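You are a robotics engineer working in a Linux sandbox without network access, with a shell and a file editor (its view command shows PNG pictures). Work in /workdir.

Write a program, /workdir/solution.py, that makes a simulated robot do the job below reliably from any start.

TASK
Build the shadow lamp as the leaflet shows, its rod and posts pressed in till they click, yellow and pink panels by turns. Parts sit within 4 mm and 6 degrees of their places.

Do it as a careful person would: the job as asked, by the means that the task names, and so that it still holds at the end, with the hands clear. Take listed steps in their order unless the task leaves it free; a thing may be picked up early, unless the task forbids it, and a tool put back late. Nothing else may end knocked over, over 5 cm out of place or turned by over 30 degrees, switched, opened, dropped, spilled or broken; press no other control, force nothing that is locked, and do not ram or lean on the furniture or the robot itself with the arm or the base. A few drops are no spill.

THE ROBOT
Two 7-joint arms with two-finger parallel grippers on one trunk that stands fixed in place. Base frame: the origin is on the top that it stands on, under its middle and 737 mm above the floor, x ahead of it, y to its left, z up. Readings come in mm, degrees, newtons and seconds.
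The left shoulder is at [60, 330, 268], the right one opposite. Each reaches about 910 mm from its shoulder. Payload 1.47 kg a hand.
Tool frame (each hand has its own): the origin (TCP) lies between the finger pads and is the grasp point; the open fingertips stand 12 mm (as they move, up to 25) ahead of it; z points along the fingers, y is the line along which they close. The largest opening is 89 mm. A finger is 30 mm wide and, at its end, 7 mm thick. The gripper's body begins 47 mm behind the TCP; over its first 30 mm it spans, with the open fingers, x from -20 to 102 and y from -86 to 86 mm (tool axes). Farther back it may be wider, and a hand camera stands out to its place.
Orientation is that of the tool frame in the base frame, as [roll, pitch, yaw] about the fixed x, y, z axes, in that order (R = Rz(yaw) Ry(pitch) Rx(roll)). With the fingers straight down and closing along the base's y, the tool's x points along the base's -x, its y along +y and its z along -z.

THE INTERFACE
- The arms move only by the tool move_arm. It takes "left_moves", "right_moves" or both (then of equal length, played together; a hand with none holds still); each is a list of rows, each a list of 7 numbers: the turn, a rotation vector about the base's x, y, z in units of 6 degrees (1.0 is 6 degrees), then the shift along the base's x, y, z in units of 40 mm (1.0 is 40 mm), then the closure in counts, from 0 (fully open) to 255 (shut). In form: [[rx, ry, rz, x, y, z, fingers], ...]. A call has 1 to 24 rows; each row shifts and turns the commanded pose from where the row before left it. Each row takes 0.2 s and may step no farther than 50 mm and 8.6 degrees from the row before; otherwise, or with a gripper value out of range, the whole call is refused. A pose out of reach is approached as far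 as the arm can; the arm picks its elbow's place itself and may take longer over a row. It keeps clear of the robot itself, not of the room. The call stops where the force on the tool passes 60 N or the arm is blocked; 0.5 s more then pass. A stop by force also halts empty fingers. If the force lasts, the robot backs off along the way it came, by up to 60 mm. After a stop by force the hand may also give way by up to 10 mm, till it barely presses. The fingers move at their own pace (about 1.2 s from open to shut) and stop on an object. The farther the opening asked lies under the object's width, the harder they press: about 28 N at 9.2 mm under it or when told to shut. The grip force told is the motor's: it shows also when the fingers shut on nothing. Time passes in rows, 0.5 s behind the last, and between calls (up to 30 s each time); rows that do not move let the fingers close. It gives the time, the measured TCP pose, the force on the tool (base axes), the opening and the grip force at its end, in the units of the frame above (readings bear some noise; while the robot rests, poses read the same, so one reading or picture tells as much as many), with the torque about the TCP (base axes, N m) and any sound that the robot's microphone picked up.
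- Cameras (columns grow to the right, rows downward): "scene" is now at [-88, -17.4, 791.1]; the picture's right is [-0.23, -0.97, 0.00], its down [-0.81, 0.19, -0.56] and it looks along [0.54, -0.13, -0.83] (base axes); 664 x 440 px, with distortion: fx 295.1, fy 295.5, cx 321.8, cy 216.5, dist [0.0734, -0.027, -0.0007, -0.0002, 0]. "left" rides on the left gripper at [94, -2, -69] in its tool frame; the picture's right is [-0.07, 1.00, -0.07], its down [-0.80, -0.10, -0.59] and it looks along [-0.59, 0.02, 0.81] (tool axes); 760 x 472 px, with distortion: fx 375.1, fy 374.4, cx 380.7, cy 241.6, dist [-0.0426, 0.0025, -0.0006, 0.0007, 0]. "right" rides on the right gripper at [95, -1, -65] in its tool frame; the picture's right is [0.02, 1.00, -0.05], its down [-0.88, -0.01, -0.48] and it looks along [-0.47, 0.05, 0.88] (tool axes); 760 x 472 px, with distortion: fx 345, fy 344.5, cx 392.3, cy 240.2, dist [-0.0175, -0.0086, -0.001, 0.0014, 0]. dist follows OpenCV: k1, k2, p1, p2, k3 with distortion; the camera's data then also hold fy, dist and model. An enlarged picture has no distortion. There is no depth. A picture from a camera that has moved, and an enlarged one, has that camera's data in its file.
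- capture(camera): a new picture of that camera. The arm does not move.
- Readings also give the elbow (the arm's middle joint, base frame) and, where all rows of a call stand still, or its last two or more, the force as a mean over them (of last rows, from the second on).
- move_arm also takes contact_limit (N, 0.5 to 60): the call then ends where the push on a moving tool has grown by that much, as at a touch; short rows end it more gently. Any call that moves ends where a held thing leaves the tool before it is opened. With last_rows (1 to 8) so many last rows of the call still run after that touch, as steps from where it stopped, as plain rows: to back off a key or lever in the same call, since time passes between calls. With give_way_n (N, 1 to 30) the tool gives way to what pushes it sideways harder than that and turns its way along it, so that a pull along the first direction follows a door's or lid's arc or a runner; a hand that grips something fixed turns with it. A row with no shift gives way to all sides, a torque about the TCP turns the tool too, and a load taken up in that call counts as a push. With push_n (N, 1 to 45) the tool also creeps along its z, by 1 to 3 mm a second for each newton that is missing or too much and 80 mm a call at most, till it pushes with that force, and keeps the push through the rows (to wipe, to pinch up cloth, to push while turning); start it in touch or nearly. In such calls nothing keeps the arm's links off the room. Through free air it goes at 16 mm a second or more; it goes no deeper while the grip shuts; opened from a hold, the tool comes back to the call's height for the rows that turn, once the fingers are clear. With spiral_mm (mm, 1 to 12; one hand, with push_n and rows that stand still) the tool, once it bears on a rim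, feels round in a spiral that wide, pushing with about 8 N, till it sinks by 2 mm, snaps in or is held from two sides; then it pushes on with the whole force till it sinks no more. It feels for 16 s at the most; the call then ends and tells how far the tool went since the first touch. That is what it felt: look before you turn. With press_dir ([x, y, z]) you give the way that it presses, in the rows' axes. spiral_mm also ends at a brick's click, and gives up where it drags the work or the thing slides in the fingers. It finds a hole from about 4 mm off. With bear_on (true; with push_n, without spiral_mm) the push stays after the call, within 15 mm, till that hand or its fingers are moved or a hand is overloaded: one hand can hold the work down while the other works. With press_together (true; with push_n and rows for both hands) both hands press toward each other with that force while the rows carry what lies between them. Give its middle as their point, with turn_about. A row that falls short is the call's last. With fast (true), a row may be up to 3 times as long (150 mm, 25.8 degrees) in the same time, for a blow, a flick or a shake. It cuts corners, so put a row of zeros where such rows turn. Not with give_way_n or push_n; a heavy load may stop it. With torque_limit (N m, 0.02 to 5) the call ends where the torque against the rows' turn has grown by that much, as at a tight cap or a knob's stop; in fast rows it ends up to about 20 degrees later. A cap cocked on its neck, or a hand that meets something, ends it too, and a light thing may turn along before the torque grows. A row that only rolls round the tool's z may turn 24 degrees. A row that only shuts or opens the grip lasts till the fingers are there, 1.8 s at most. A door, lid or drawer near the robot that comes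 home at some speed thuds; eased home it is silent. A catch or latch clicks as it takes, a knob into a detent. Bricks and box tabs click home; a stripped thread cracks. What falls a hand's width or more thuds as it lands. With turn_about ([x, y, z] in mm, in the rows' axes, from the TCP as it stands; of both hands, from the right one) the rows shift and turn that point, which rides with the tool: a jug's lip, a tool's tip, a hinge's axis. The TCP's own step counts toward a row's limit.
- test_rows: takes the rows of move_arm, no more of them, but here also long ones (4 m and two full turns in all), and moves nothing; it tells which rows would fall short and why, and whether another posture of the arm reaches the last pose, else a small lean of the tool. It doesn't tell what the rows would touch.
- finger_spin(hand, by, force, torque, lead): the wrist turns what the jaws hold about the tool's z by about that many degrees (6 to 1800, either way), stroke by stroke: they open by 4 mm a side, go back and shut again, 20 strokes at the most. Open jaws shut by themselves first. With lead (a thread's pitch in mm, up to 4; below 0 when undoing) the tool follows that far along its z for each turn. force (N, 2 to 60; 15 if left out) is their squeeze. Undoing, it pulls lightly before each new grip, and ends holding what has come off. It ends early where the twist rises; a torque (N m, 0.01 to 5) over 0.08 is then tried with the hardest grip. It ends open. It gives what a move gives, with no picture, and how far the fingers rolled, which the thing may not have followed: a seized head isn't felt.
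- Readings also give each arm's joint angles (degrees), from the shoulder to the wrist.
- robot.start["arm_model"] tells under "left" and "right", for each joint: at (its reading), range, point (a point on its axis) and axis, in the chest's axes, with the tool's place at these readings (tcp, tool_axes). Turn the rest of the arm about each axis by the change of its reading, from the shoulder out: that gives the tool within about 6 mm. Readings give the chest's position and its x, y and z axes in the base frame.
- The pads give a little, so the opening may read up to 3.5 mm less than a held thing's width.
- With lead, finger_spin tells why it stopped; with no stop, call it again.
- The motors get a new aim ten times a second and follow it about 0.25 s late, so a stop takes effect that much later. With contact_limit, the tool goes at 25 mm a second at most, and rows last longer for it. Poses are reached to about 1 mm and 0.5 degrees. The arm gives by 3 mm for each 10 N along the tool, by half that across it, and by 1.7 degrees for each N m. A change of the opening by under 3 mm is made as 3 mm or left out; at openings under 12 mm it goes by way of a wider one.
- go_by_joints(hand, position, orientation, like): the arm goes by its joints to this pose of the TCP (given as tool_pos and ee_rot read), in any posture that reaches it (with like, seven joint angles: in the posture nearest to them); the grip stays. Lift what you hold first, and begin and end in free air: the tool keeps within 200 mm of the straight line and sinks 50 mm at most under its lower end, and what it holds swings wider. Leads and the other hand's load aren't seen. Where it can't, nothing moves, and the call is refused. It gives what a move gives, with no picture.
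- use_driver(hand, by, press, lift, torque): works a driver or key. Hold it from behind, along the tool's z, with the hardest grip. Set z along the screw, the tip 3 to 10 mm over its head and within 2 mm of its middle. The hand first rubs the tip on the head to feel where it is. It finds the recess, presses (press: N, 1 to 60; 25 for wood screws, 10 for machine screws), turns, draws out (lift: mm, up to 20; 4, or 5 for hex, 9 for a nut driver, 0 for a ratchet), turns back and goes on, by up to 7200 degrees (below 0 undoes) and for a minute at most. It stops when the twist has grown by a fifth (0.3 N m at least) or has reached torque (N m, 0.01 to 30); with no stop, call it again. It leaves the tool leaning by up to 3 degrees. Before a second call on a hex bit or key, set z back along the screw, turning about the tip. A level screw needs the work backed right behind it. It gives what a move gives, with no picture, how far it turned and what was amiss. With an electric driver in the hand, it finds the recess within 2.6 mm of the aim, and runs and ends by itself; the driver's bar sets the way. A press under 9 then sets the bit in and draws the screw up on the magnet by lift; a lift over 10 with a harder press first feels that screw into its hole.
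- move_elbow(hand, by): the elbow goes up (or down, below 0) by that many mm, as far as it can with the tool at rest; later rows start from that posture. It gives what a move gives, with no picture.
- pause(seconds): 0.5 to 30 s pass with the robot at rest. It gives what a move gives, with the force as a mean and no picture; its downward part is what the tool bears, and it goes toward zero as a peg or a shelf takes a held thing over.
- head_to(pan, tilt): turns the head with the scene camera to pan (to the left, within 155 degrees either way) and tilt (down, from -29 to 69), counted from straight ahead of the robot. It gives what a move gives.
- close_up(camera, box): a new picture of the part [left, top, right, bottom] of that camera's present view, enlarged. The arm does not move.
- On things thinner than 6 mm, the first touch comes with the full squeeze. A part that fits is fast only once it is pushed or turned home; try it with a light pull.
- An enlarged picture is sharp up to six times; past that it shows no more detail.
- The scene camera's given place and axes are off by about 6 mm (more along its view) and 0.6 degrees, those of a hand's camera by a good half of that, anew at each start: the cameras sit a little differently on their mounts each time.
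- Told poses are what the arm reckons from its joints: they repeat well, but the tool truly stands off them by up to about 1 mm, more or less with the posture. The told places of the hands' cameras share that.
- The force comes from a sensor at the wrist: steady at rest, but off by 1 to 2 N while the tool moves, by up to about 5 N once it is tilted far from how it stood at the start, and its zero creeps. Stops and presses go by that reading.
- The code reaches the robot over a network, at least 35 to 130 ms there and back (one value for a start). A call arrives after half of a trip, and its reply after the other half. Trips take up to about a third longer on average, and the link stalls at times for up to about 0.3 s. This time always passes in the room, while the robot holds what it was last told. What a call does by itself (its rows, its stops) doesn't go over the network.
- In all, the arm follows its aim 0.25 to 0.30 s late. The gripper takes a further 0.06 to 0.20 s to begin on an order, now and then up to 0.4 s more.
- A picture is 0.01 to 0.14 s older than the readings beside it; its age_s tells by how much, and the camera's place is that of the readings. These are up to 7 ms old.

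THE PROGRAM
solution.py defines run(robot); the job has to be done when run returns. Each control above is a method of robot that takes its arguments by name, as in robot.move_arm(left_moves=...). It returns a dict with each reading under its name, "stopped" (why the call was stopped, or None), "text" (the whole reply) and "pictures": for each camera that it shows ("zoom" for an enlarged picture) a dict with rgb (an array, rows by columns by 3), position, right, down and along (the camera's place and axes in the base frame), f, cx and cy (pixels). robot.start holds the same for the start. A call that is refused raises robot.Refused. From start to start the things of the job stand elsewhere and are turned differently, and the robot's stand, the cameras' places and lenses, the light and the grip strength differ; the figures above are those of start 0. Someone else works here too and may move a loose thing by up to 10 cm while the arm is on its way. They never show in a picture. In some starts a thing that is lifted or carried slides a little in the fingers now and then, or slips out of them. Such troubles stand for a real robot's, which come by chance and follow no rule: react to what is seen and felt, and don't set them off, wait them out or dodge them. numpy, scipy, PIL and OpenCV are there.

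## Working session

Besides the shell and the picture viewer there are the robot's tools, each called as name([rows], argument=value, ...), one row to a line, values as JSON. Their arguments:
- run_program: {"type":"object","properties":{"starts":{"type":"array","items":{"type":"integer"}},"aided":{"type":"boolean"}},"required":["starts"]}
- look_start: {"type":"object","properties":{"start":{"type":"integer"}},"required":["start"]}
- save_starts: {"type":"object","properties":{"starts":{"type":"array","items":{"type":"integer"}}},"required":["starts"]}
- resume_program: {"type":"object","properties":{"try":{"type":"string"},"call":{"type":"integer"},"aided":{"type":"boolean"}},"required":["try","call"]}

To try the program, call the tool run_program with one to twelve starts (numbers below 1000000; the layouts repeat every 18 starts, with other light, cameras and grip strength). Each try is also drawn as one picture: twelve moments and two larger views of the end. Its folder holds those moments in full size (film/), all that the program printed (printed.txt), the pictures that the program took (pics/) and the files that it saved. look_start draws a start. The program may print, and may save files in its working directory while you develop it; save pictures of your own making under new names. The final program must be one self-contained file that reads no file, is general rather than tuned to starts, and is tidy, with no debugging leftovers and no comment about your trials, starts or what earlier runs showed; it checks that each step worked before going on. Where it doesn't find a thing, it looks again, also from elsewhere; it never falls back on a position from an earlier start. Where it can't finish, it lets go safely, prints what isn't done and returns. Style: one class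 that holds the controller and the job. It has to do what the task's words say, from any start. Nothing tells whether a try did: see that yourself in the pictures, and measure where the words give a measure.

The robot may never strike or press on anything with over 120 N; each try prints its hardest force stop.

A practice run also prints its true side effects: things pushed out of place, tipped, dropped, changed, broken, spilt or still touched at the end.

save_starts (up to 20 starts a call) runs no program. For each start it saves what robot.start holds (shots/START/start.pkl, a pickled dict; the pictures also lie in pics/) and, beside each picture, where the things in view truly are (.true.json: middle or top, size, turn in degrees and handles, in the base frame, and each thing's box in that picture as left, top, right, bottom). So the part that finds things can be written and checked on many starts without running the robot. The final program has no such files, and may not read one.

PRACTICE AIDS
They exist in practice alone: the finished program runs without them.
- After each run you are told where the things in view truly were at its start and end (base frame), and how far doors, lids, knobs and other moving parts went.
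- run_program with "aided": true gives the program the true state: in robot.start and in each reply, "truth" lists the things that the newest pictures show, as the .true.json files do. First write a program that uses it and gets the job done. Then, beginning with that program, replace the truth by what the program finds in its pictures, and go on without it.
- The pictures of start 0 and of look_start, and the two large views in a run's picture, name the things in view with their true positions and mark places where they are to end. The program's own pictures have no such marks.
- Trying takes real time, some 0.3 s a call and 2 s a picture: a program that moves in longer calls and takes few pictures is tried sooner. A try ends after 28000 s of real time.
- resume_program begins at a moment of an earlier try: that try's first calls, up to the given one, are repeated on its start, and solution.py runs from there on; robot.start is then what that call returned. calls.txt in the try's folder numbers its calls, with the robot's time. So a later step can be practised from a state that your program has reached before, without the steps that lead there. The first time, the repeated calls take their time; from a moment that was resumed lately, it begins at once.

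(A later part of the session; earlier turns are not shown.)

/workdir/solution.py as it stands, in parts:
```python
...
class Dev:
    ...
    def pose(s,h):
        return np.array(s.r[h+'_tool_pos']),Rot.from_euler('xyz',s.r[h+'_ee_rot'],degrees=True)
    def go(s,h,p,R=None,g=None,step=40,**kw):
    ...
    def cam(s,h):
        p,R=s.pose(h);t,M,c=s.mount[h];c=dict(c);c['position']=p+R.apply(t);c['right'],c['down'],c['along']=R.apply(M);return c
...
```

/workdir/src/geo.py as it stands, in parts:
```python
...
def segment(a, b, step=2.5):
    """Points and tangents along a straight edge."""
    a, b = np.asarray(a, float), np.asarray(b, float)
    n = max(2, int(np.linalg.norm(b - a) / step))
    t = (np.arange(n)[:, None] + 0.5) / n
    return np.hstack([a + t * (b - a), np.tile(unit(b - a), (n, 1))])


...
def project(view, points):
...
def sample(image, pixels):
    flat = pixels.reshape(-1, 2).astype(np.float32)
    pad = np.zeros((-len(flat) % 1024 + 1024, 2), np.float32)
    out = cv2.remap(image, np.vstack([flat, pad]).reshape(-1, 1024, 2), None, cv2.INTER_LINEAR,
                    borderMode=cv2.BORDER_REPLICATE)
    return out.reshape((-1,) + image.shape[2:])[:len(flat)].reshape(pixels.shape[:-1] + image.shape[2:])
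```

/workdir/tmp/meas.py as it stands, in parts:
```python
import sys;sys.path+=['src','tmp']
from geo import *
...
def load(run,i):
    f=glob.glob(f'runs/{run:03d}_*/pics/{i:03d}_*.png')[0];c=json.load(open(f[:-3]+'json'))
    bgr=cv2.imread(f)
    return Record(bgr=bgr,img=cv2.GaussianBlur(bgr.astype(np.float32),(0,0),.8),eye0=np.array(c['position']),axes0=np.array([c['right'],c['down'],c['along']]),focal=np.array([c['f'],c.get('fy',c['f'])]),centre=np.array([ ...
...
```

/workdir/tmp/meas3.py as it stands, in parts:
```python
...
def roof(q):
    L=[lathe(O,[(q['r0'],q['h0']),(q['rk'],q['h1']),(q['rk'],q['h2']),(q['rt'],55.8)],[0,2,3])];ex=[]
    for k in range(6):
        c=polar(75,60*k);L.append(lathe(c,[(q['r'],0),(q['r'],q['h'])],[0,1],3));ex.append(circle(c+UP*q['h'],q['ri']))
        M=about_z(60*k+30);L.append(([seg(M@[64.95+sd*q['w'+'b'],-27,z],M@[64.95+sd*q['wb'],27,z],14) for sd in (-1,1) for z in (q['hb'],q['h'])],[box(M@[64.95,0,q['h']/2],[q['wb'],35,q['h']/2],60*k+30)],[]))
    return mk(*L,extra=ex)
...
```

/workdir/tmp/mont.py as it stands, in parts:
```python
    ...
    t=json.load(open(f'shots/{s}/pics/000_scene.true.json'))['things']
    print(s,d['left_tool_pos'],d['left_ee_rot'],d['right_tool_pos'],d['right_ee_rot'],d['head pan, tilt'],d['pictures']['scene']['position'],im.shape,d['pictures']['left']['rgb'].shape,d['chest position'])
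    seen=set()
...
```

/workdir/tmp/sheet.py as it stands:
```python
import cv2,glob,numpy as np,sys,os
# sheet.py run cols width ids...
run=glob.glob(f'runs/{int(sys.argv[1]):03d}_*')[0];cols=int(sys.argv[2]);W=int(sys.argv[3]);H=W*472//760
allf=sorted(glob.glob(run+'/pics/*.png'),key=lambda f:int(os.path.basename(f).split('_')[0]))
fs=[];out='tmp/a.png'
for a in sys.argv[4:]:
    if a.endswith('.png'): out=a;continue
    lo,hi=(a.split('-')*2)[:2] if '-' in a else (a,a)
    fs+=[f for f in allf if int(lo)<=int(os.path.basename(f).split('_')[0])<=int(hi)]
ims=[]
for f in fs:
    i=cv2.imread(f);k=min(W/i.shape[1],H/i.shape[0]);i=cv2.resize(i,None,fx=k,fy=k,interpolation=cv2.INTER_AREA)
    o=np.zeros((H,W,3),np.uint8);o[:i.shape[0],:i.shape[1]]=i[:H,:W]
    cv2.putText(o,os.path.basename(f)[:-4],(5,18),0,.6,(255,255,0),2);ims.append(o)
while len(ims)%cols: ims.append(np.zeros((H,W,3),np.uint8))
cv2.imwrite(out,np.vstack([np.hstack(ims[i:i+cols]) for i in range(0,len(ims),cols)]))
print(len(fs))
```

View /workdir/tmp/a.png

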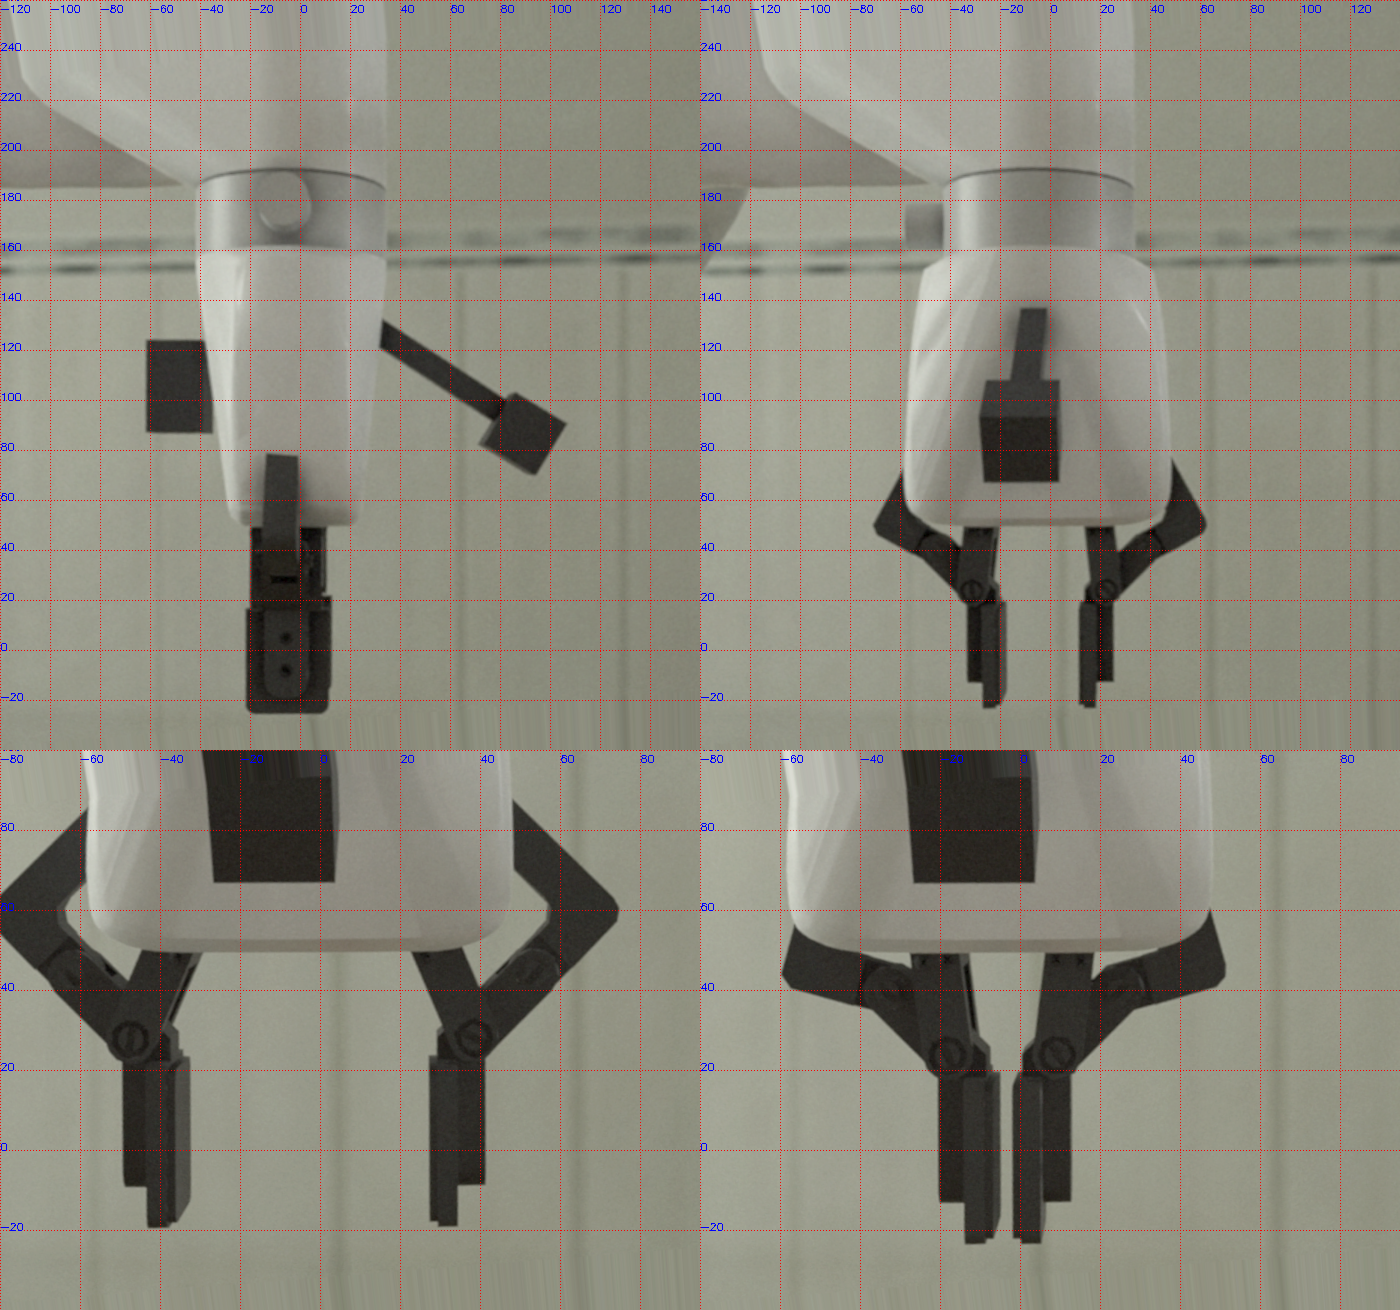

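```bash
cd /workdir && python3 -c "
import cv2,numpy as np
a=cv2.imread('runs/007_start0/pics/149_zoom.png')[40:240,280:500]
b=cv2.imread('runs/004_start0/pics/015_zoom.png')[130:290,20:196]
c=cv2.imread('runs/007_start0/pics/121_zoom.png')[0:200,270:490]
im=np.hstack([cv2.resize(x,(495,450),interpolation=cv2.INTER_CUBIC) for x in (a,b,c)])
cv2.imwrite('tmp/a.png',(255*(im/255.)**.7).astype(np.uint8))"
```

```text
(no output)
```

View /workdir/tmp/a.png

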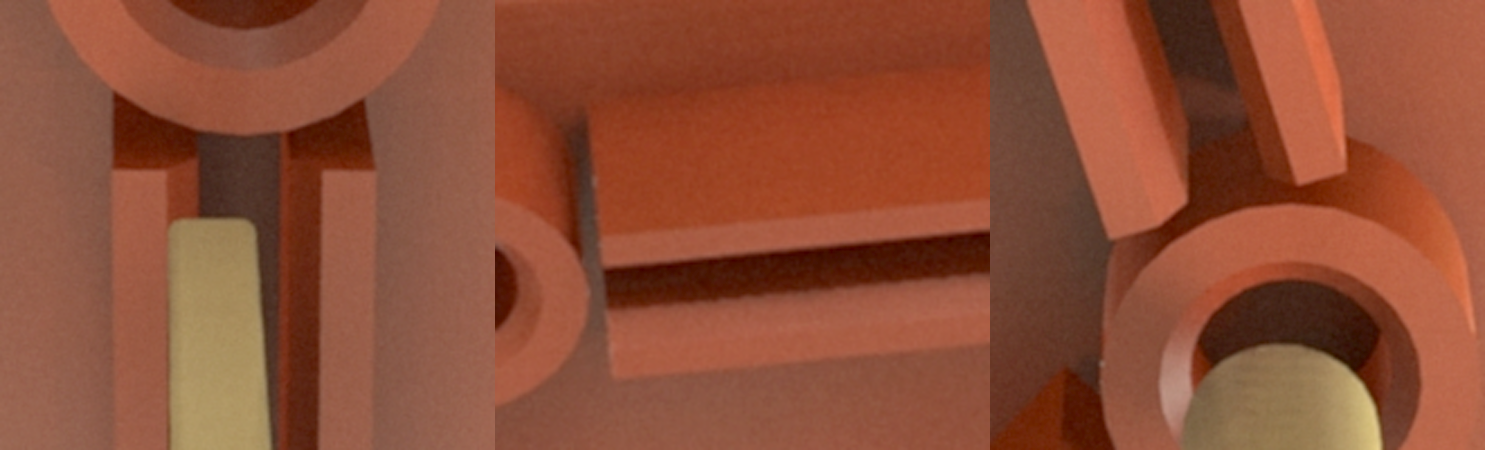

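```bash
cd /workdir
cat > tmp/board.py <<'E'
import sys;sys.path+=['src']
from geo import *
import pickle
out=[]
for s in range(18):
    c=pickle.load(open(f'shots/{s+18}/start.pkl','rb'))['pictures']['scene']
    v=Record(eye=c['position'],axes=np.array([c['right'],c['down'],c['along']]),focal=np.array([c['f'],c['fy']]),centre=np.array([c['cx'],c['cy']])-.5,dist=c['dist'])
    k=4
    X,Y=np.meshgrid(np.arange(0,1100,k),np.arange(-700,700,k));P=np.stack([X,Y,X*0+15],-1)
    im=sample(c['rgb'].astype(np.float32),project(v,P.reshape(-1,3)).reshape(X.shape+(2,)))
    ch=(im+4)/(im+4).sum(2,keepdims=True);red=np.clip((ch[...,0]-ch[...,1]),0.1,.35)
    r=np.hypot(*np.mgrid[-30:31,-30:31])*k;K=(r<70)/(r<70).sum()-((r>100)&(r<120))/((r>100)&(r<120)).sum()
    sc=cv2.filter2D(red,-1,K);i=np.unravel_index(sc.argmax(),sc.shape);B=P[i]
    d=np.linalg.norm(P-B,axis=2);wood=np.median(ch[(d>100)&(d<125)],0)
    like=np.exp(-((ch-wood)**2).sum(2)/2/.04**2).astype(np.float32)
    best=(0,)
    for a in range(0,180,2):
        M=cv2.getRotationMatrix2D((float(i[1]),float(i[0])),a,1);M[:,2]+=150-np.array(i[::-1])
        w=cv2.blur(cv2.warpAffine(like,M,(300,300)),(720//k,320//k))[120:180,120:180];j=np.unravel_index(w.argmax(),w.shape)
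        if w[j]>best[0]: best=(w[j],a,(np.array(j[::-1])-30)*k,M)
    print(s,B,sc.max().round(2),best[:3])
    o=cv2.warpAffine(im,best[3],(300,300))[:,:,::-1].astype(np.uint8).copy();cx,cy=150+best[2]//k
    cv2.rectangle(o,(cx-90,cy-40),(cx+90,cy+40),(255,0,0));out.append(o[70:220,25:275])
cv2.imwrite('tmp/a.png',np.vstack([np.hstack(out[i:i+6]) for i in (0,6,12)]))
E
python3 tmp/board.py
```

```text
0 [500 -68  15] 0.24 (np.float32(0.64697), 6, array([ 12, -28]))
1 [400  40  15] 0.24 (np.float32(0.60571706), 52, array([ 16, -28]))
2 [ 512 -136   15] 0.24 (np.float32(0.6507785), 2, array([  8, -24]))
3 [ 508 -156   15] 0.24 (np.float32(0.66685736), 178, array([-4, 36]))
4 [476 192  15] 0.23 (np.float32(0.58996713), 86, array([ 28, -16]))
5 [476 164  15] 0.25 (np.float32(0.59356064), 84, array([  8, -16]))
6 [404  76  15] 0.24 (np.float32(0.59809333), 42, array([ 20, -28]))
7 [404  84  15] 0.25 (np.float32(0.67013013), 42, array([  4, -24]))
8 [416  72  15] 0.22 (np.float32(0.64841366), 48, array([ -4, -20]))
9 [404  32  15] 0.25 (np.float32(0.6245377), 50, array([ -4, -16]))
10 [420   8  15] 0.23 (np.float32(0.45626602), 40, array([0, 4]))
11 [492 172  15] 0.22 (np.float32(0.6059469), 84, array([ 20, -12]))
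12 [404  88  15] 0.25 (np.float32(0.60053), 52, array([ 28, -32]))
13 [ 504 -148   15] 0.24 (np.float32(0.6158262), 0, array([ 20, -24]))
14 [392  24  15] 0.24 (np.float32(0.63517606), 50, array([  4, -20]))
15 [372  40  15] 0.23 (np.float32(0.590473), 42, array([  4, -32]))
16 [416  64  15] 0.25 (np.float32(0.60727984), 46, array([ 12, -28]))
17 [ 552 -128   15] 0.25 (np.float32(0.6583634), 178, array([ 4, 32]))
```

View /workdir/tmp/a.png

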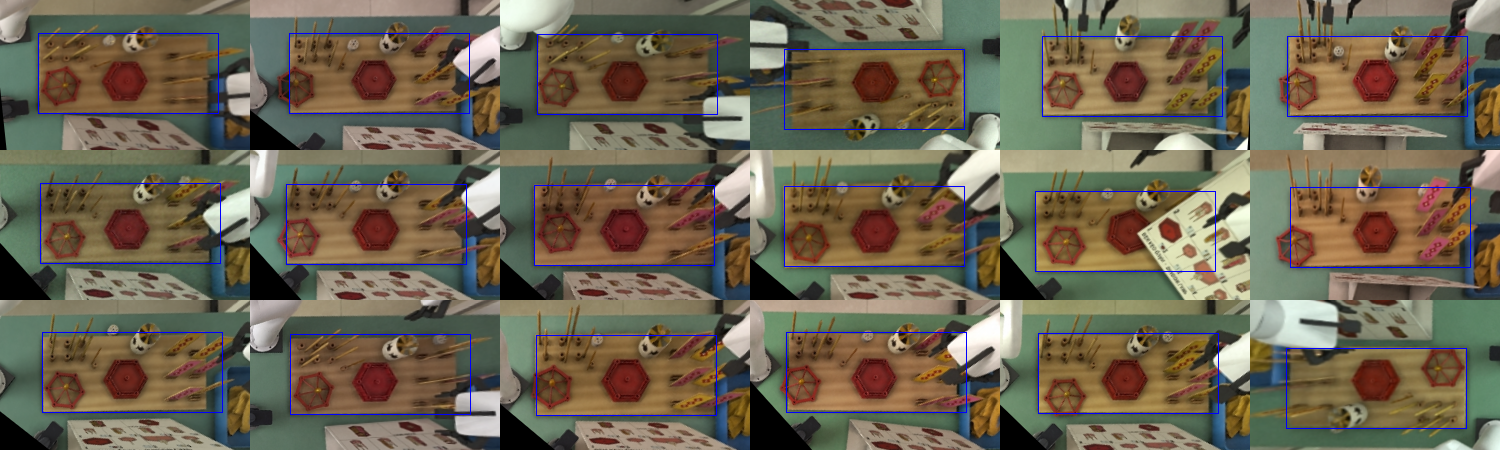

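```bash
cd /workdir && df -h . | tail -1 && cp src/geo.py tmp/geo.py && sed -i "s/sys.path+=\['src','tmp'\]/sys.path+=['tmp']/" tmp/meas.py && rm src/geo.py && cat > src/a_geo.py <<'E'
"""Builds the shadow lamp: rod, light ring, drum, posts, yellow panels, pink panels, roof.

Lengths are in mm and poses are 4 x 4 matrices in the robot's base frame. A part's own frame has
its origin under its middle and z up, as it stands in the lamp.
"""
from types import SimpleNamespace as Record

import cv2
import numpy as np
from scipy.spatial.transform import Rotation

HANDS = ('right', 'left')
ORIGIN = np.zeros(3)
UP = np.array([0.0, 0.0, 1.0])
FINGERS_DOWN = np.diag([1.0, -1.0, -1.0])
FACES = 16


# ---------------------------------------------------------------- geometry

def rotation(vector):
    return Rotation.from_rotvec(vector, degrees=True).as_matrix()


def turn_vector(matrix):
    return Rotation.from_matrix(matrix).as_rotvec(degrees=True)


def about_z(degrees):
    return rotation(np.multiply.outer(degrees, UP))


def unit(v):
    return v / np.maximum(np.linalg.norm(v, axis=-1, keepdims=True), 1e-12)


def polar(radius, degrees, z=0.0):
    a = np.radians(degrees)
    return np.array([radius * np.cos(a), radius * np.sin(a), z])


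def bearing(v):
    return np.degrees(np.arctan2(v[..., 1], v[..., 0]))


def wrap(degrees, period=360.0):
    return (degrees + period / 2) % period - period / 2


def angle_between(a, b):
    return np.degrees(np.arccos(np.clip((unit(a) * unit(b)).sum(-1), -1, 1)))


def swing(a, b):
    """The shortest turn that takes direction a to direction b, as a rotation vector."""
    return unit(np.cross(a, b)) * angle_between(a, b)


def frame(turn=np.eye(3), place=ORIGIN):
    turn, place = np.asarray(turn), np.asarray(place)
    pose = np.zeros(np.broadcast_shapes(turn.shape[:-2], place.shape[:-1]) + (4, 4))
    pose[..., :3, :3], pose[..., :3, 3], pose[..., 3, 3] = turn, place, 1
    return pose


def inverse(pose):
    return np.linalg.inv(pose)


def apply(pose, points):
    points = np.asarray(points, float)
    if points.ndim == 1:
        return pose[..., :3, :3] @ points + pose[..., :3, 3]
    return points @ np.swapaxes(pose[..., :3, :3], -1, -2) + pose[..., None, :3, 3]


def shifted(pose, by):
    return frame(place=by) @ pose


def raised(pose, by):
    return shifted(pose, UP * by)


def twist(x):
    """The pose of a turn (degrees, the first three numbers) and a shift (the last three)."""
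    x = np.asarray(x, float)
    return frame(rotation(x[..., :3]), x[..., 3:])


def tool_turn(yaw, tilt=0.0):
    """Fingers down with the camera toward yaw, then swung toward the camera's side by tilt."""
    return about_z(yaw) @ rotation(np.multiply.outer(tilt, [0, -1.0, 0])) @ FINGERS_DOWN


def combinations(*values):
    return [v.ravel() for v in np.meshgrid(*[np.asarray(v, float) for v in values], indexing='ij')]


def segment(a, b, n):
    """Points and tangents along a straight edge."""
    a, b = np.asarray(a, float), np.asarray(b, float)
    t = (np.arange(n)[:, None] + 0.5) / n
    return np.hstack([a + t * (b - a), np.tile(unit(b - a), (n, 1))])


def circle(centre, radius, n, turn=np.eye(3)):
    """Points and tangents along a round edge, level unless it is turned."""
    a = np.arange(n) * 2 * np.pi / n
    c, s, o = np.cos(a), np.sin(a), np.zeros(n)
    return np.hstack([centre + radius * np.c_[c, s, o] @ turn.T, np.c_[-s, c, o] @ turn.T])


def cone(centre, r0, z0, r1, z1, sides=FACES):
    """An upright frustum as half spaces: rows of normal and offset."""
    a = (np.arange(FACES) % sides + 0.5) * 2 * np.pi / sides
    k = np.cos(np.pi / sides)
    out = np.c_[np.cos(a), np.sin(a), np.zeros(FACES)]
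    normals = unit(out * (z1 - z0) + UP * k * (r0 - r1))
    offsets = (normals * (centre + out * k * r0 + UP * z0)).sum(1)
    return np.vstack([np.c_[normals, offsets], [0, 0, 1, z1], [0, 0, -1, -z0]])


def block(centre, half, turn=np.eye(3)):
    """A box as half spaces, with as many rows as a frustum has."""
    normals = np.vstack([turn.T, -turn.T])
    return np.c_[normals, normals @ centre + np.tile(half, 2)][np.arange(FACES + 2) % 6]


def solids_at(pose, solids):
    normals = solids[..., :3] @ pose[:3, :3].T
    return np.dstack([normals, solids[..., 3] + normals @ pose[:3, 3]])


def hidden(points, eye, solids, skin=0.25):
    """Which of the points the solids hide from the eye."""
    offsets = solids[..., 3] - skin
    gap = offsets - np.tensordot(points, solids[..., :3], (1, 2))
    rate = gap - (offsets - solids[..., :3] @ eye)
    t = gap / np.where(np.abs(rate) < 1e-9, 1e-9, rate)
    enter = np.where(rate <= -1e-9, t, 0).max(2).clip(0)
    leave = np.where(rate > -1e-9, t, 1).min(2).clip(None, 1)
    return (enter < leave).any(1)


# ---------------------------------------------------------------- the robot's build

def arm_posture(shoulder, poses):
    """How an arm with its elbow up holds these tool poses."""
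    x, z = poses[..., :3, 0], poses[..., :3, 2]
    flange = poses[..., :3, 3] - 247 * z - shoulder
    forearm = unit(unit(flange * [1, 1, 0]) - 0.3 * UP)
    crank = unit(forearm - (forearm * z).sum(-1, keepdims=True) * z)
    wrist = flange - 76 * crank
    spin = np.arctan2((np.cross(x, crank) * z).sum(-1), (crank * x).sum(-1))
    return Record(stretch=np.linalg.norm(wrist, axis=-1), spin=np.degrees(spin),
                  radius=(wrist * unit(flange * [1, 1, 0])).sum(-1), bearing=bearing(flange),
                  bend=angle_between(forearm, z))


def reach_margin(shoulder, poses):
    """How far tool poses lie inside the arm's range; below zero they are outside."""
    arm = arm_posture(shoulder, poses)
    return np.min([640 - arm.stretch, arm.stretch - 190, arm.radius - 110,
                   2 * (155 - np.abs(arm.spin)), 2 * (arm.bend - 15), 2 * (135 - arm.bend)], axis=0)


def sweep(shoulder, start, goal, step):
    """Poses from start to goal, turning the way round that the last joint allows."""
    swings = [swing(-UP, pose[:3, 2]) for pose in (start, goal)]
    yaws = [bearing(rotation(-s) @ pose[:3, 0]) for s, pose in zip(swings, (start, goal))]
    shift = goal[:3, 3] - start[:3, 3]
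    short = wrap(yaws[1] - yaws[0])
    for turn in (short, short - np.copysign(360, short)):
        angle = abs(turn) + np.linalg.norm(swings[1] - swings[0])
        n = int(max(np.linalg.norm(shift) / step, angle / 8.2)) + 1
        t = np.arange(1, n + 1)[:, None] / n
        turns = rotation(swings[0] + t * (swings[1] - swings[0])) @ tool_turn(yaws[0] + t[:, 0] * turn)
        poses = frame(turns, start[:3, 3] + t * shift)
        spins = arm_posture(shoulder, np.vstack([start[None], poses])).spin
        if abs(short) < 20 or np.abs(np.diff(spins)).max() < 180:
            break
    return poses


E
cat > src/collect.py <<'E'
def project(view, points):
    points = np.asarray(points, float)
    q = (points - view.eye) @ view.axes.T
    depth = np.maximum(q[..., 2], 1.0)
    x, y = q[..., 0] / depth, q[..., 1] / depth
    if view.dist is not None:
        k1, k2, p1, p2 = view.dist[:4]
        r2 = np.minimum(x * x + y * y, 2.6)
        g = 1 + k1 * r2 + k2 * r2 * r2
        x, y = (x * g + 2 * p1 * x * y + p2 * (r2 + 2 * x * x),
                y * g + p1 * (r2 + 2 * y * y) + 2 * p2 * x * y)
    return np.stack([x, y], -1) * view.focal + view.centre
def sample(image, pixels):
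    flat = pixels.reshape(-1, 2).astype(np.float32)
    pad = np.zeros((-len(flat) % 1024 + 1024, 2), np.float32)
    out = cv2.remap(image, np.vstack([flat, pad]).reshape(-1, 1024, 2), None, cv2.INTER_LINEAR, borderMode=cv2.BORDER_REPLICATE)
    return out.reshape((-1,) + image.shape[2:])[:len(flat)].reshape(pixels.shape[:-1] + image.shape[2:])
def mkview(c): return Record(eye=c['position'],axes=np.array([c['right'],c['down'],c['along']]),focal=np.array([c['f'],c.get('fy',c['f'])]),centre=np.array([c['cx'],c['cy']])-.5,dist=c.get('dist'))
import pickle,time
class L:
    def __init__(self, robot):
        self.robot, self.reply = robot, robot.start
        chest = np.array(robot.start['chest position'])
        self.shoulder = {h: chest + robot.start['arm_model'][h]['point'][0] for h in HANDS}
        self.counts={h:0 for h in HANDS};self.log=[]
        self.cam={}
        for h in HANDS:
            v=mkview(robot.start['pictures'][h]);T=inverse(self.pose(h));v.eye=apply(T,v.eye);v.axes=v.axes@T[:3,:3].T;self.cam[h]=v
    def pose(self, hand):
        return frame(Rotation.from_euler('xyz', self.reply[hand + '_ee_rot'], degrees=True).as_matrix(), self.reply[hand + '_tool_pos'])
    def move(self, hand, *goals, step=40, rest=0, **options):
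        path=[self.pose(hand)]
        for goal in goals: path+=list(sweep(self.shoulder[hand],path[-1],goal,step))
        path=np.array(path+[path[-1]]*rest)
        turns=turn_vector(path[1:,:3,:3]@np.swapaxes(path[:-1,:3,:3],1,2))
        rows=np.c_[turns/6,np.diff(path[:,:3,3],axis=0)/40,np.full(len(turns),self.counts[hand])].tolist()
        for i in range(0,len(rows),24):
            self.reply=self.robot.move_arm(**{hand+'_moves':rows[i:i+24]},**options)
            if self.reply['stopped']: print('STOP',self.reply['stopped']);break
        e=inverse(goals[-1])@self.pose(hand);a=arm_posture(self.shoulder[hand],goals[-1])
        print(hand[0],goals[-1][:3,3].round(),'err',np.linalg.norm(e[:3,3]).round(1),np.linalg.norm(turn_vector(e[:3,:3])).round(1),np.round(self.reply[hand+'_joint angles']),'pred',round(a.bearing),round(a.spin),round(a.stretch),[k for k in self.reply if 'short' in k])
    def look(self,tag,hand,target=None,half=None):
        if target is None: c=self.robot.capture(camera=hand)['pictures'][hand]
        else:
            v=self.cam[hand];P=apply(inverse(self.pose(hand)),target);u=project(v,P);hh=half*v.focal[0]/((P-v.eye)@v.axes[2]);w=hh*760/472
            u=np.clip(u,[w,hh],[760-w,472-hh])
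            c=self.robot.close_up(camera=hand,box=[int(u[0]-w),int(u[1]-hh),int(u[0]+w),int(u[1]+hh)])['pictures']['zoom']
        c=dict(c);rgb=c.pop('rgb');self.log.append((tag,hand,c,self.pose(hand) if hand!='scene' else None));return dict(c,rgb=rgb)
    def viewpoints(self,hand,target,dist,yaw,tilt):
        turn=tool_turn(yaw,tilt);sight=self.cam[hand].eye+dist*np.array([-np.sin(.4),0,np.cos(.4)])
        return frame(turn,target-turn@sight)
    def vantage(self,hand,target,dist,used):
        P=self.viewpoints(hand,target,dist,*combinations(np.arange(0,360,10),[-15,-5,5,15,25,35,45]))
        d=apply(P,self.cam[hand].eye)-target;sh=self.shoulder[hand]
        ok=(reach_margin(sh,P)>15)&(P[:,2,3]>310)
        sc=np.min([angle_between(d,u-target) for u in used]+[np.full(len(P),40)],0)-.5*np.abs(angle_between(d,UP)-22)
        sc-=.03*np.abs(arm_posture(sh,P).spin-arm_posture(sh,self.pose(hand)).spin)
        return P[np.argmax(sc+1000*ok)] if ok.any() else None
    def park(self,h):
        a=25 if h=='left' else -25
        return frame(tool_turn(a),self.shoulder[h]*[1,1,0]+polar(270,a,400))
    def run(self):
        t0=time.time()
        for h in HANDS:
            p=self.pose(h);self.move(h,raised(p,390-p[2,3]))
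            p=self.park(h)
            try: self.reply=self.robot.go_by_joints(hand=h,position=p[:3,3].tolist(),orientation=Rotation.from_matrix(p[:3,:3]).as_euler('xyz',degrees=True).tolist(),like=[-25,-35,0,120,0,95,0])
            except self.robot.Refused as e: print('REFUSED',e)
            print(h,self.reply[h+'_joint angles'],self.reply['stopped'])
        c=self.look('scene','scene');v=mkview(c);k=4
        X,Y=np.meshgrid(np.arange(0,1100,k),np.arange(-700,700,k));P=np.stack([X,Y,X*0+15],-1)
        im=sample(c['rgb'].astype(np.float32),project(v,P))
        ch=(im+4)/(im+4).sum(2,keepdims=True);red=np.clip((ch[...,0]-ch[...,1]),0.1,.35)
        r=np.hypot(*np.mgrid[-30:31,-30:31])*k;K=(r<70)/(r<70).sum()-((r>100)&(r<120))/((r>100)&(r<120)).sum()
        sc=cv2.filter2D(red,-1,K);i=np.unravel_index(sc.argmax(),sc.shape);B=P[i]*1.
        d=np.linalg.norm(P-B,axis=2);wood=np.median(ch[(d>100)&(d<125)],0)
        like=np.exp(-((ch-wood)**2).sum(2)/2/.04**2).astype(np.float32)
        best=(0,)
        for a in range(0,180,2):
            M=cv2.getRotationMatrix2D((float(i[1]),float(i[0])),a,1);M[:,2]+=150-np.array(i[::-1])
            w=cv2.blur(cv2.warpAffine(like,M,(300,300)),(680//k,312//k))[120:180,120:180];j=np.unravel_index(w.argmax(),w.shape)
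            if w[j]>best[0]: best=(w[j],a,(np.array(j[::-1])-30)*k,M)
        board=frame(about_z(best[1]),B*[1,1,0])@frame(place=[*best[2],0]);print(B,best[:3])
        zones=[apply(board,[x,0,70]) for x in (-230,0,230)]
        near=lambda z:min(HANDS,key=lambda h:abs(np.linalg.norm((z-self.shoulder[h])[:2])-440))
        for h in HANDS:
            a=bearing(B-self.shoulder[h])
            for spin,tilt,dist in ((0,35,400),(-100,10,390),(0,-10,440),(100,10,390)):
                self.move(h,self.viewpoints(h,B,dist,a+spin,tilt),rest=2);self.look('cal',h,B,115)
            for z in sorted(zones,key=lambda z:np.linalg.norm(z-B)):
                if near(z)!=h: continue
                used=[]
                for i in range(4):
                    p=self.vantage(h,z,400,used)
                    if p is None: print('no vantage');break
                    self.move(h,p,rest=2);used.append(self.look('survey',h)['position'])
            self.move(h,self.park(h))
        pickle.dump(dict(log=self.log,B=B,board=board,cam=self.cam),open('log.pkl','wb'));print('real',time.time()-t0)
def run(robot): L(robot).run()
E
cat src/a_geo.py src/collect.py > solution.py; mv src/collect.py tmp/
```

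```text
/dev/vda        252G  1.6G   80G   2% /
```

run_program(starts=[3,4], aided=true)

```text
start 3: the program ran to its end; ended at 98 s after 49 calls; force stops 0; side effects: none; picture: runs/009_start3/film.png
truly, at the start (base frame, mm): white light ring middle [397.0, -316.0, 20.0], turned 150.0 degrees; shadow drum middle [534.0, -320.0, 52.0], turned -63.0 degrees; yellow lamp panel middle [705.0, -75.0, 77.0], turned 178.0 degrees; pink lamp panel middle [700.0, -147.0, 77.0], turned -180.0 degrees; yellow lamp panel middle [699.0, -251.0, 77.0], turned -9.0 degrees; pink lamp panel middle [796.0, -98.0, 77.0], turned 166.0 degrees; yellow lamp panel middle [802.0, -153.0, 77.0], turned 177.0 degrees; pink lamp panel middle [798.0, -240.0, 77.0], turned 163.0 degrees; lamp roof middle [263.0, -130.0, 37.0], turned -7.0 degrees; brass pivot rod middle [407.0, -205.0, 69.0], turned 38.0 degrees; bamboo post middle [182.0, -284.0, 87.0], turned 103.0 degrees; bamboo post middle [243.0, -279.0, 87.0], turned 98.0 degrees; bamboo post middle [329.0, -268.0, 87.0], turned -43.0 degrees; bamboo post middle [227.0, -233.0, 87.0], turned -173.0 degrees; bamboo post middle [286.0, -228.0, 87.0], turned 15.0 degrees; bamboo post middle [309.0, -250.0, 87.0], turned 18.0 degrees
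truly, at the end (base frame, mm): white light ring middle [397.0, -316.0, 20.0], turned 150.0 degrees; shadow drum middle [534.0, -320.0, 52.0], turned -63.0 degrees; yellow lamp panel middle [705.0, -75.0, 77.0], turned 178.0 degrees; pink lamp panel middle [700.0, -147.0, 77.0], turned -180.0 degrees; yellow lamp panel middle [699.0, -251.0, 77.0], turned -9.0 degrees; pink lamp panel middle [796.0, -98.0, 77.0], turned 166.0 degrees; yellow lamp panel middle [802.0, -153.0, 77.0], turned 177.0 degrees; pink lamp panel middle [798.0, -240.0, 77.0], turned 163.0 degrees; lamp roof middle [263.0, -130.0, 37.0], turned -7.0 degrees; brass pivot rod middle [407.0, -205.0, 69.0], turned 38.0 degrees; bamboo post middle [182.0, -284.0, 87.0], turned 103.0 degrees; bamboo post middle [243.0, -279.0, 87.0], turned 98.0 degrees; bamboo post middle [329.0, -268.0, 87.0], turned -43.0 degrees; bamboo post middle [227.0, -233.0, 87.0], turned -173.0 degrees; bamboo post middle [286.0, -228.0, 87.0], turned 15.0 degrees; bamboo post middle [309.0, -250.0, 87.0], turned 18.0 degrees
r [ 410. -401.  390.] err 0.6 0.1 [-54. -27.  31. 112.  14.  92. 154.] pred -12 -168 464 []
right [-23.2, -37.7, -1.1, 121.4, -0.6, 96.4, 1.0] None
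l [462. -21. 390.] err 0.5 0.0 [  29.   14.   15.   73.   -4.   93. -136.] pred -41 -139 588 []
left [-24.4, -38.0, -0.3, 121.6, -0.3, 96.3, 0.4] None
[ 512. -172.   15.] (np.float32(0.7076118), 178, array([12, 28]))
r [ 397. -213.  304.] err 0.8 0.3 [  2. -53.  15. 158.  22.  40. -17.] pred 19 0 248 []
r [ 513. -182.  319.] err 1.3 0.2 [-43.   4.  68. 100. -13.  82. 108.] pred 23 -107 506 []
r [ 645. -126.  339.] err 20.4 14.1 [ 10.  55.  57.  20. -48. 121.  23.] pred 19 0 672 []
r [ 508. -163.  319.] err 1.2 0.3 [-54.  56. 108.  97. -44.  97. -65.] pred 15 107 507 []
r [ 414. -347.  334.] err 0.9 0.3 [-115.   90.  126.  140.  -41.   73.  -28.] pred -32 104 350 []
r [ 440. -128.  370.] err 0.4 0.2 [-58.  39. 117. 101. -39.  99. -70.] pred 31 98 493 []
r [ 580. -154.  370.] err 0.4 0.4 [-19.  34.  65.  63. -30. 105.   5.] pred 19 11 608 []
r [ 609. -292.  349.] err 0.8 0.2 [-29.  36.  51.  57. -15. 106.  55.] pred 0 -38 621 []
r [ 559. -208.  334.] err 1.2 0.4 [-40. -32.  54. 137.  34.  21.  -8.] pred 21 -38 353 []
r [ 679. -342.  349.] err 1.0 0.3 [-154.  -40.  117.   59.   50.   99.   88.] pred -7 -98 614 []
r [ 714. -211.  384.] err 1.3 0.3 [-144.  -38.  129.   52.   32.   86.  -12.] pred 10 0 624 []
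r [637. -97. 349.] err 0.6 0.4 [-130.  -33.  143.   60.    6.   87. -112.] pred 28 97 618 []
r [ 305. -444.  400.] err 0.5 0.1 [-149.   49.  150.  120.  -22.  104.   30.] pred -25 0 426 []
l [432. -88. 303.] err 0.6 0.3 [  2.  -9.  46. 126.  13.  26. -10.] pred -48 1 406 []
l [ 498. -177.  315.] err 9.7 7.5 [ 38.  57.  45.  20. -29. 106. -86.] pred -46 -105 670 []
l [ 606. -281.  334.] err 161.0 93.9 [ 37.  56.  45.  23. -29. 105. -84.] pred -48 0 851 []
l [ 524. -162.  315.] err 28.5 155.8 [ 31.  44.  37.  46. -21.  91. -47.] pred -50 105 676 []
l [237. -31. 334.] err 1.2 0.4 [ 21. -51.  29. 151.  64.  50. -64.] pred -52 -49 276 []
l [ 266. -236.  377.] err 0.8 0.3 [ 35.  37.  63.  58. -33.  96.  -4.] pred -69 -21 615 []
l [ 123. -188.  344.] err 1.1 0.1 [ 27.  29.  85.  87. -43.  95. -70.] pred -90 -85 544 []
l [ 408. -145.  344.] err 1.6 0.2 [ 24.  37.  45.  55. -11.  99.  82.] pred -48 65 624 []
l [305. 444. 400.] err 2.7 0.3 [-21. -38.  -2. 122.  -1.  96.   2.] pred 25 0 426 []
real 77.22122240066528

start 4: the program ran to its end; ended at 88 s after 48 calls; force stops 0; side effects: none; picture: runs/009_start4/film.png
truly, at the start (base frame, mm): white light ring middle [664.0, 375.0, 14.0], turned 127.0 degrees; shadow drum middle [640.0, 172.0, 45.0], turned -16.0 degrees; yellow lamp panel middle [377.0, 378.0, 70.0], turned -89.0 degrees; pink lamp panel middle [482.0, 386.0, 70.0], turned -101.0 degrees; yellow lamp panel middle [518.0, 467.0, 70.0], turned 96.0 degrees; pink lamp panel middle [602.0, 366.0, 70.0], turned 78.0 degrees; yellow lamp panel middle [388.0, 482.0, 70.0], turned -92.0 degrees; pink lamp panel middle [612.0, 439.0, 70.0], turned -88.0 degrees; lamp roof middle [422.0, -62.0, 31.0], turned -28.0 degrees; brass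 pivot rod middle [498.0, 43.0, 62.0], turned 11.0 degrees; bamboo post middle [607.0, -100.0, 80.0], turned 91.0 degrees; bamboo post middle [575.0, -57.0, 80.0], turned 24.0 degrees; bamboo post middle [581.0, -10.0, 80.0], turned 58.0 degrees; bamboo post middle [519.0, -129.0, 80.0], turned -86.0 degrees; bamboo post middle [543.0, -40.0, 80.0], turned 130.0 degrees; bamboo post middle [539.0, -13.0, 80.0], turned -159.0 degrees
truly, at the end (base frame, mm): white light ring middle [664.0, 375.0, 14.0], turned 127.0 degrees; shadow drum middle [640.0, 172.0, 45.0], turned -16.0 degrees; yellow lamp panel middle [377.0, 378.0, 70.0], turned -89.0 degrees; pink lamp panel middle [482.0, 386.0, 70.0], turned -101.0 degrees; yellow lamp panel middle [518.0, 467.0, 70.0], turned 96.0 degrees; pink lamp panel middle [602.0, 366.0, 70.0], turned 78.0 degrees; yellow lamp panel middle [388.0, 482.0, 70.0], turned -92.0 degrees; pink lamp panel middle [612.0, 439.0, 70.0], turned -88.0 degrees; lamp roof middle [422.0, -62.0, 31.0], turned -28.0 degrees; brass pivot rod middle [498.0, 43.0, 62.0], turned 11.0 degrees; bamboo post middle [607.0, -100.0, 80.0], turned 91.0 degrees; bamboo post middle [575.0, -57.0, 80.0], turned 24.0 degrees; bamboo post middle [581.0, -10.0, 80.0], turned 58.0 degrees; bamboo post middle [519.0, -129.0, 80.0], turned -86.0 degrees; bamboo post middle [543.0, -40.0, 80.0], turned 130.0 degrees; bamboo post middle [539.0, -13.0, 80.0], turned -159.0 degrees
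r [463.  -3. 390.] err 0.9 0.1 [  27.   10.   14.   78.   -2.   92. -139.] pred 39 141 576 []
right [-24.1, -37.9, -0.6, 121.5, -0.4, 96.4, 0.5] None
l [457. 448. 390.] err 0.9 0.0 [-25. -12.   7. 102.   1.  89. 162.] pred 17 163 501 []
left [-24.3, -37.9, -0.4, 121.5, -0.4, 96.4, 0.4] None
[472. 188.  15.] (np.float32(0.6107209), 86, array([  8, -12]))
r [391.  95. 301.] err 0.8 0.2 [  2. -15.  48. 130.  23.  27. -16.] pred 52 -1 386 []
r [480. 186. 316.] err 9.1 6.0 [ 47.  54.  34.  25. -38. 105. 101.] pred 54 -106 667 []
r [553. 298. 338.] err 142.9 95.3 [ 48.  55.  34.  22. -38. 106. 100.] pred 52 0 833 []
r [464. 187. 316.] err 9.0 123.5 [ 41.  42.  24.  46. -18.  92.  30.] pred 48 106 658 []
r [306. -88. 330.] err 1.4 0.5 [ 35. -60.  18. 161.  -8.  37.  34.] pred 66 -69 258 []
r [540. -88. 368.] err 0.5 0.3 [19. 15.  7. 74.  2. 92. 66.] pred 25 -63 586 []
r [479.  54. 368.] err 1.1 0.2 [ 29.  28.  25.  57. -14. 101. -30.] pred 44 35 619 []
r [358.  52. 348.] err 0.4 0.2 [ 26.   3.  35.  95. -17.  86. -78.] pred 59 77 526 []
r [ 305. -444.  400.] err 1.2 0.3 [-22. -38.  -2. 121.  -1.  96.   1.] pred -25 0 426 []
l [362. 230. 298.] err 0.5 0.2 [  3. -64.  13. 164.  22.  46. -17.] pred -18 -2 221 []
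l [470. 177. 311.] err 0.9 0.3 [  20.   -6.   -5.  110.    9.   79. -105.] pred -15 -107 471 []
l [604. 147. 332.] err 0.5 0.2 [ 24.  34.  -9.  50.   5. 105.  -3.] pred -19 0 630 []
l [470. 199. 311.] err 0.6 0.2 [ 36.  -8. -13. 112. -12.  79. 107.] pred -23 107 465 []
l [340. 116. 328.] err 0.6 0.3 [ 50. -30.  12. 138. -40.  76. 102.] pred -67 107 356 []
l [465. 285. 362.] err 0.5 0.3 [ 37. -17. -28. 110.  -4.  83. 111.] pred -3 102 470 []
l [576. 199. 362.] err 1.0 0.3 [ 34.  19. -27.  71.   9.  97.   8.] pred -14 13 591 []
l [537.  64. 342.] err 1.2 0.2 [ 43.  28. -16.  61.  -3. 104. -42.] pred -33 -35 616 []
l [347. 485. 328.] err 1.2 0.3 [ 14. -78. -47. 153. -25.  56. -31.] pred 60 -95 297 []
l [505. 333. 362.] err 1.0 0.4 [ 64. -11. -56. 101. -14.  86. -79.] pred -2 -86 502 []
l [590. 444. 362.] err 1.0 0.3 [ 29.  32. -66.  67.  28. 102. -19.] pred 12 -2 599 []
l [521. 564. 342.] err 0.6 0.1 [ 16.  36. -76.  73.  42. 109.  29.] pred 32 46 583 []
l [305. 444. 400.] err 0.5 0.2 [  94.   51. -149.  120.   24.  105.  -33.] pred 25 0 426 []
real 98.4168381690979
```

```bash
ls /workdir/runs
```

```text
002_start1
003_start0
004_start0
006_start0
007_start0
008_start0
009_start3
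009_start4
```

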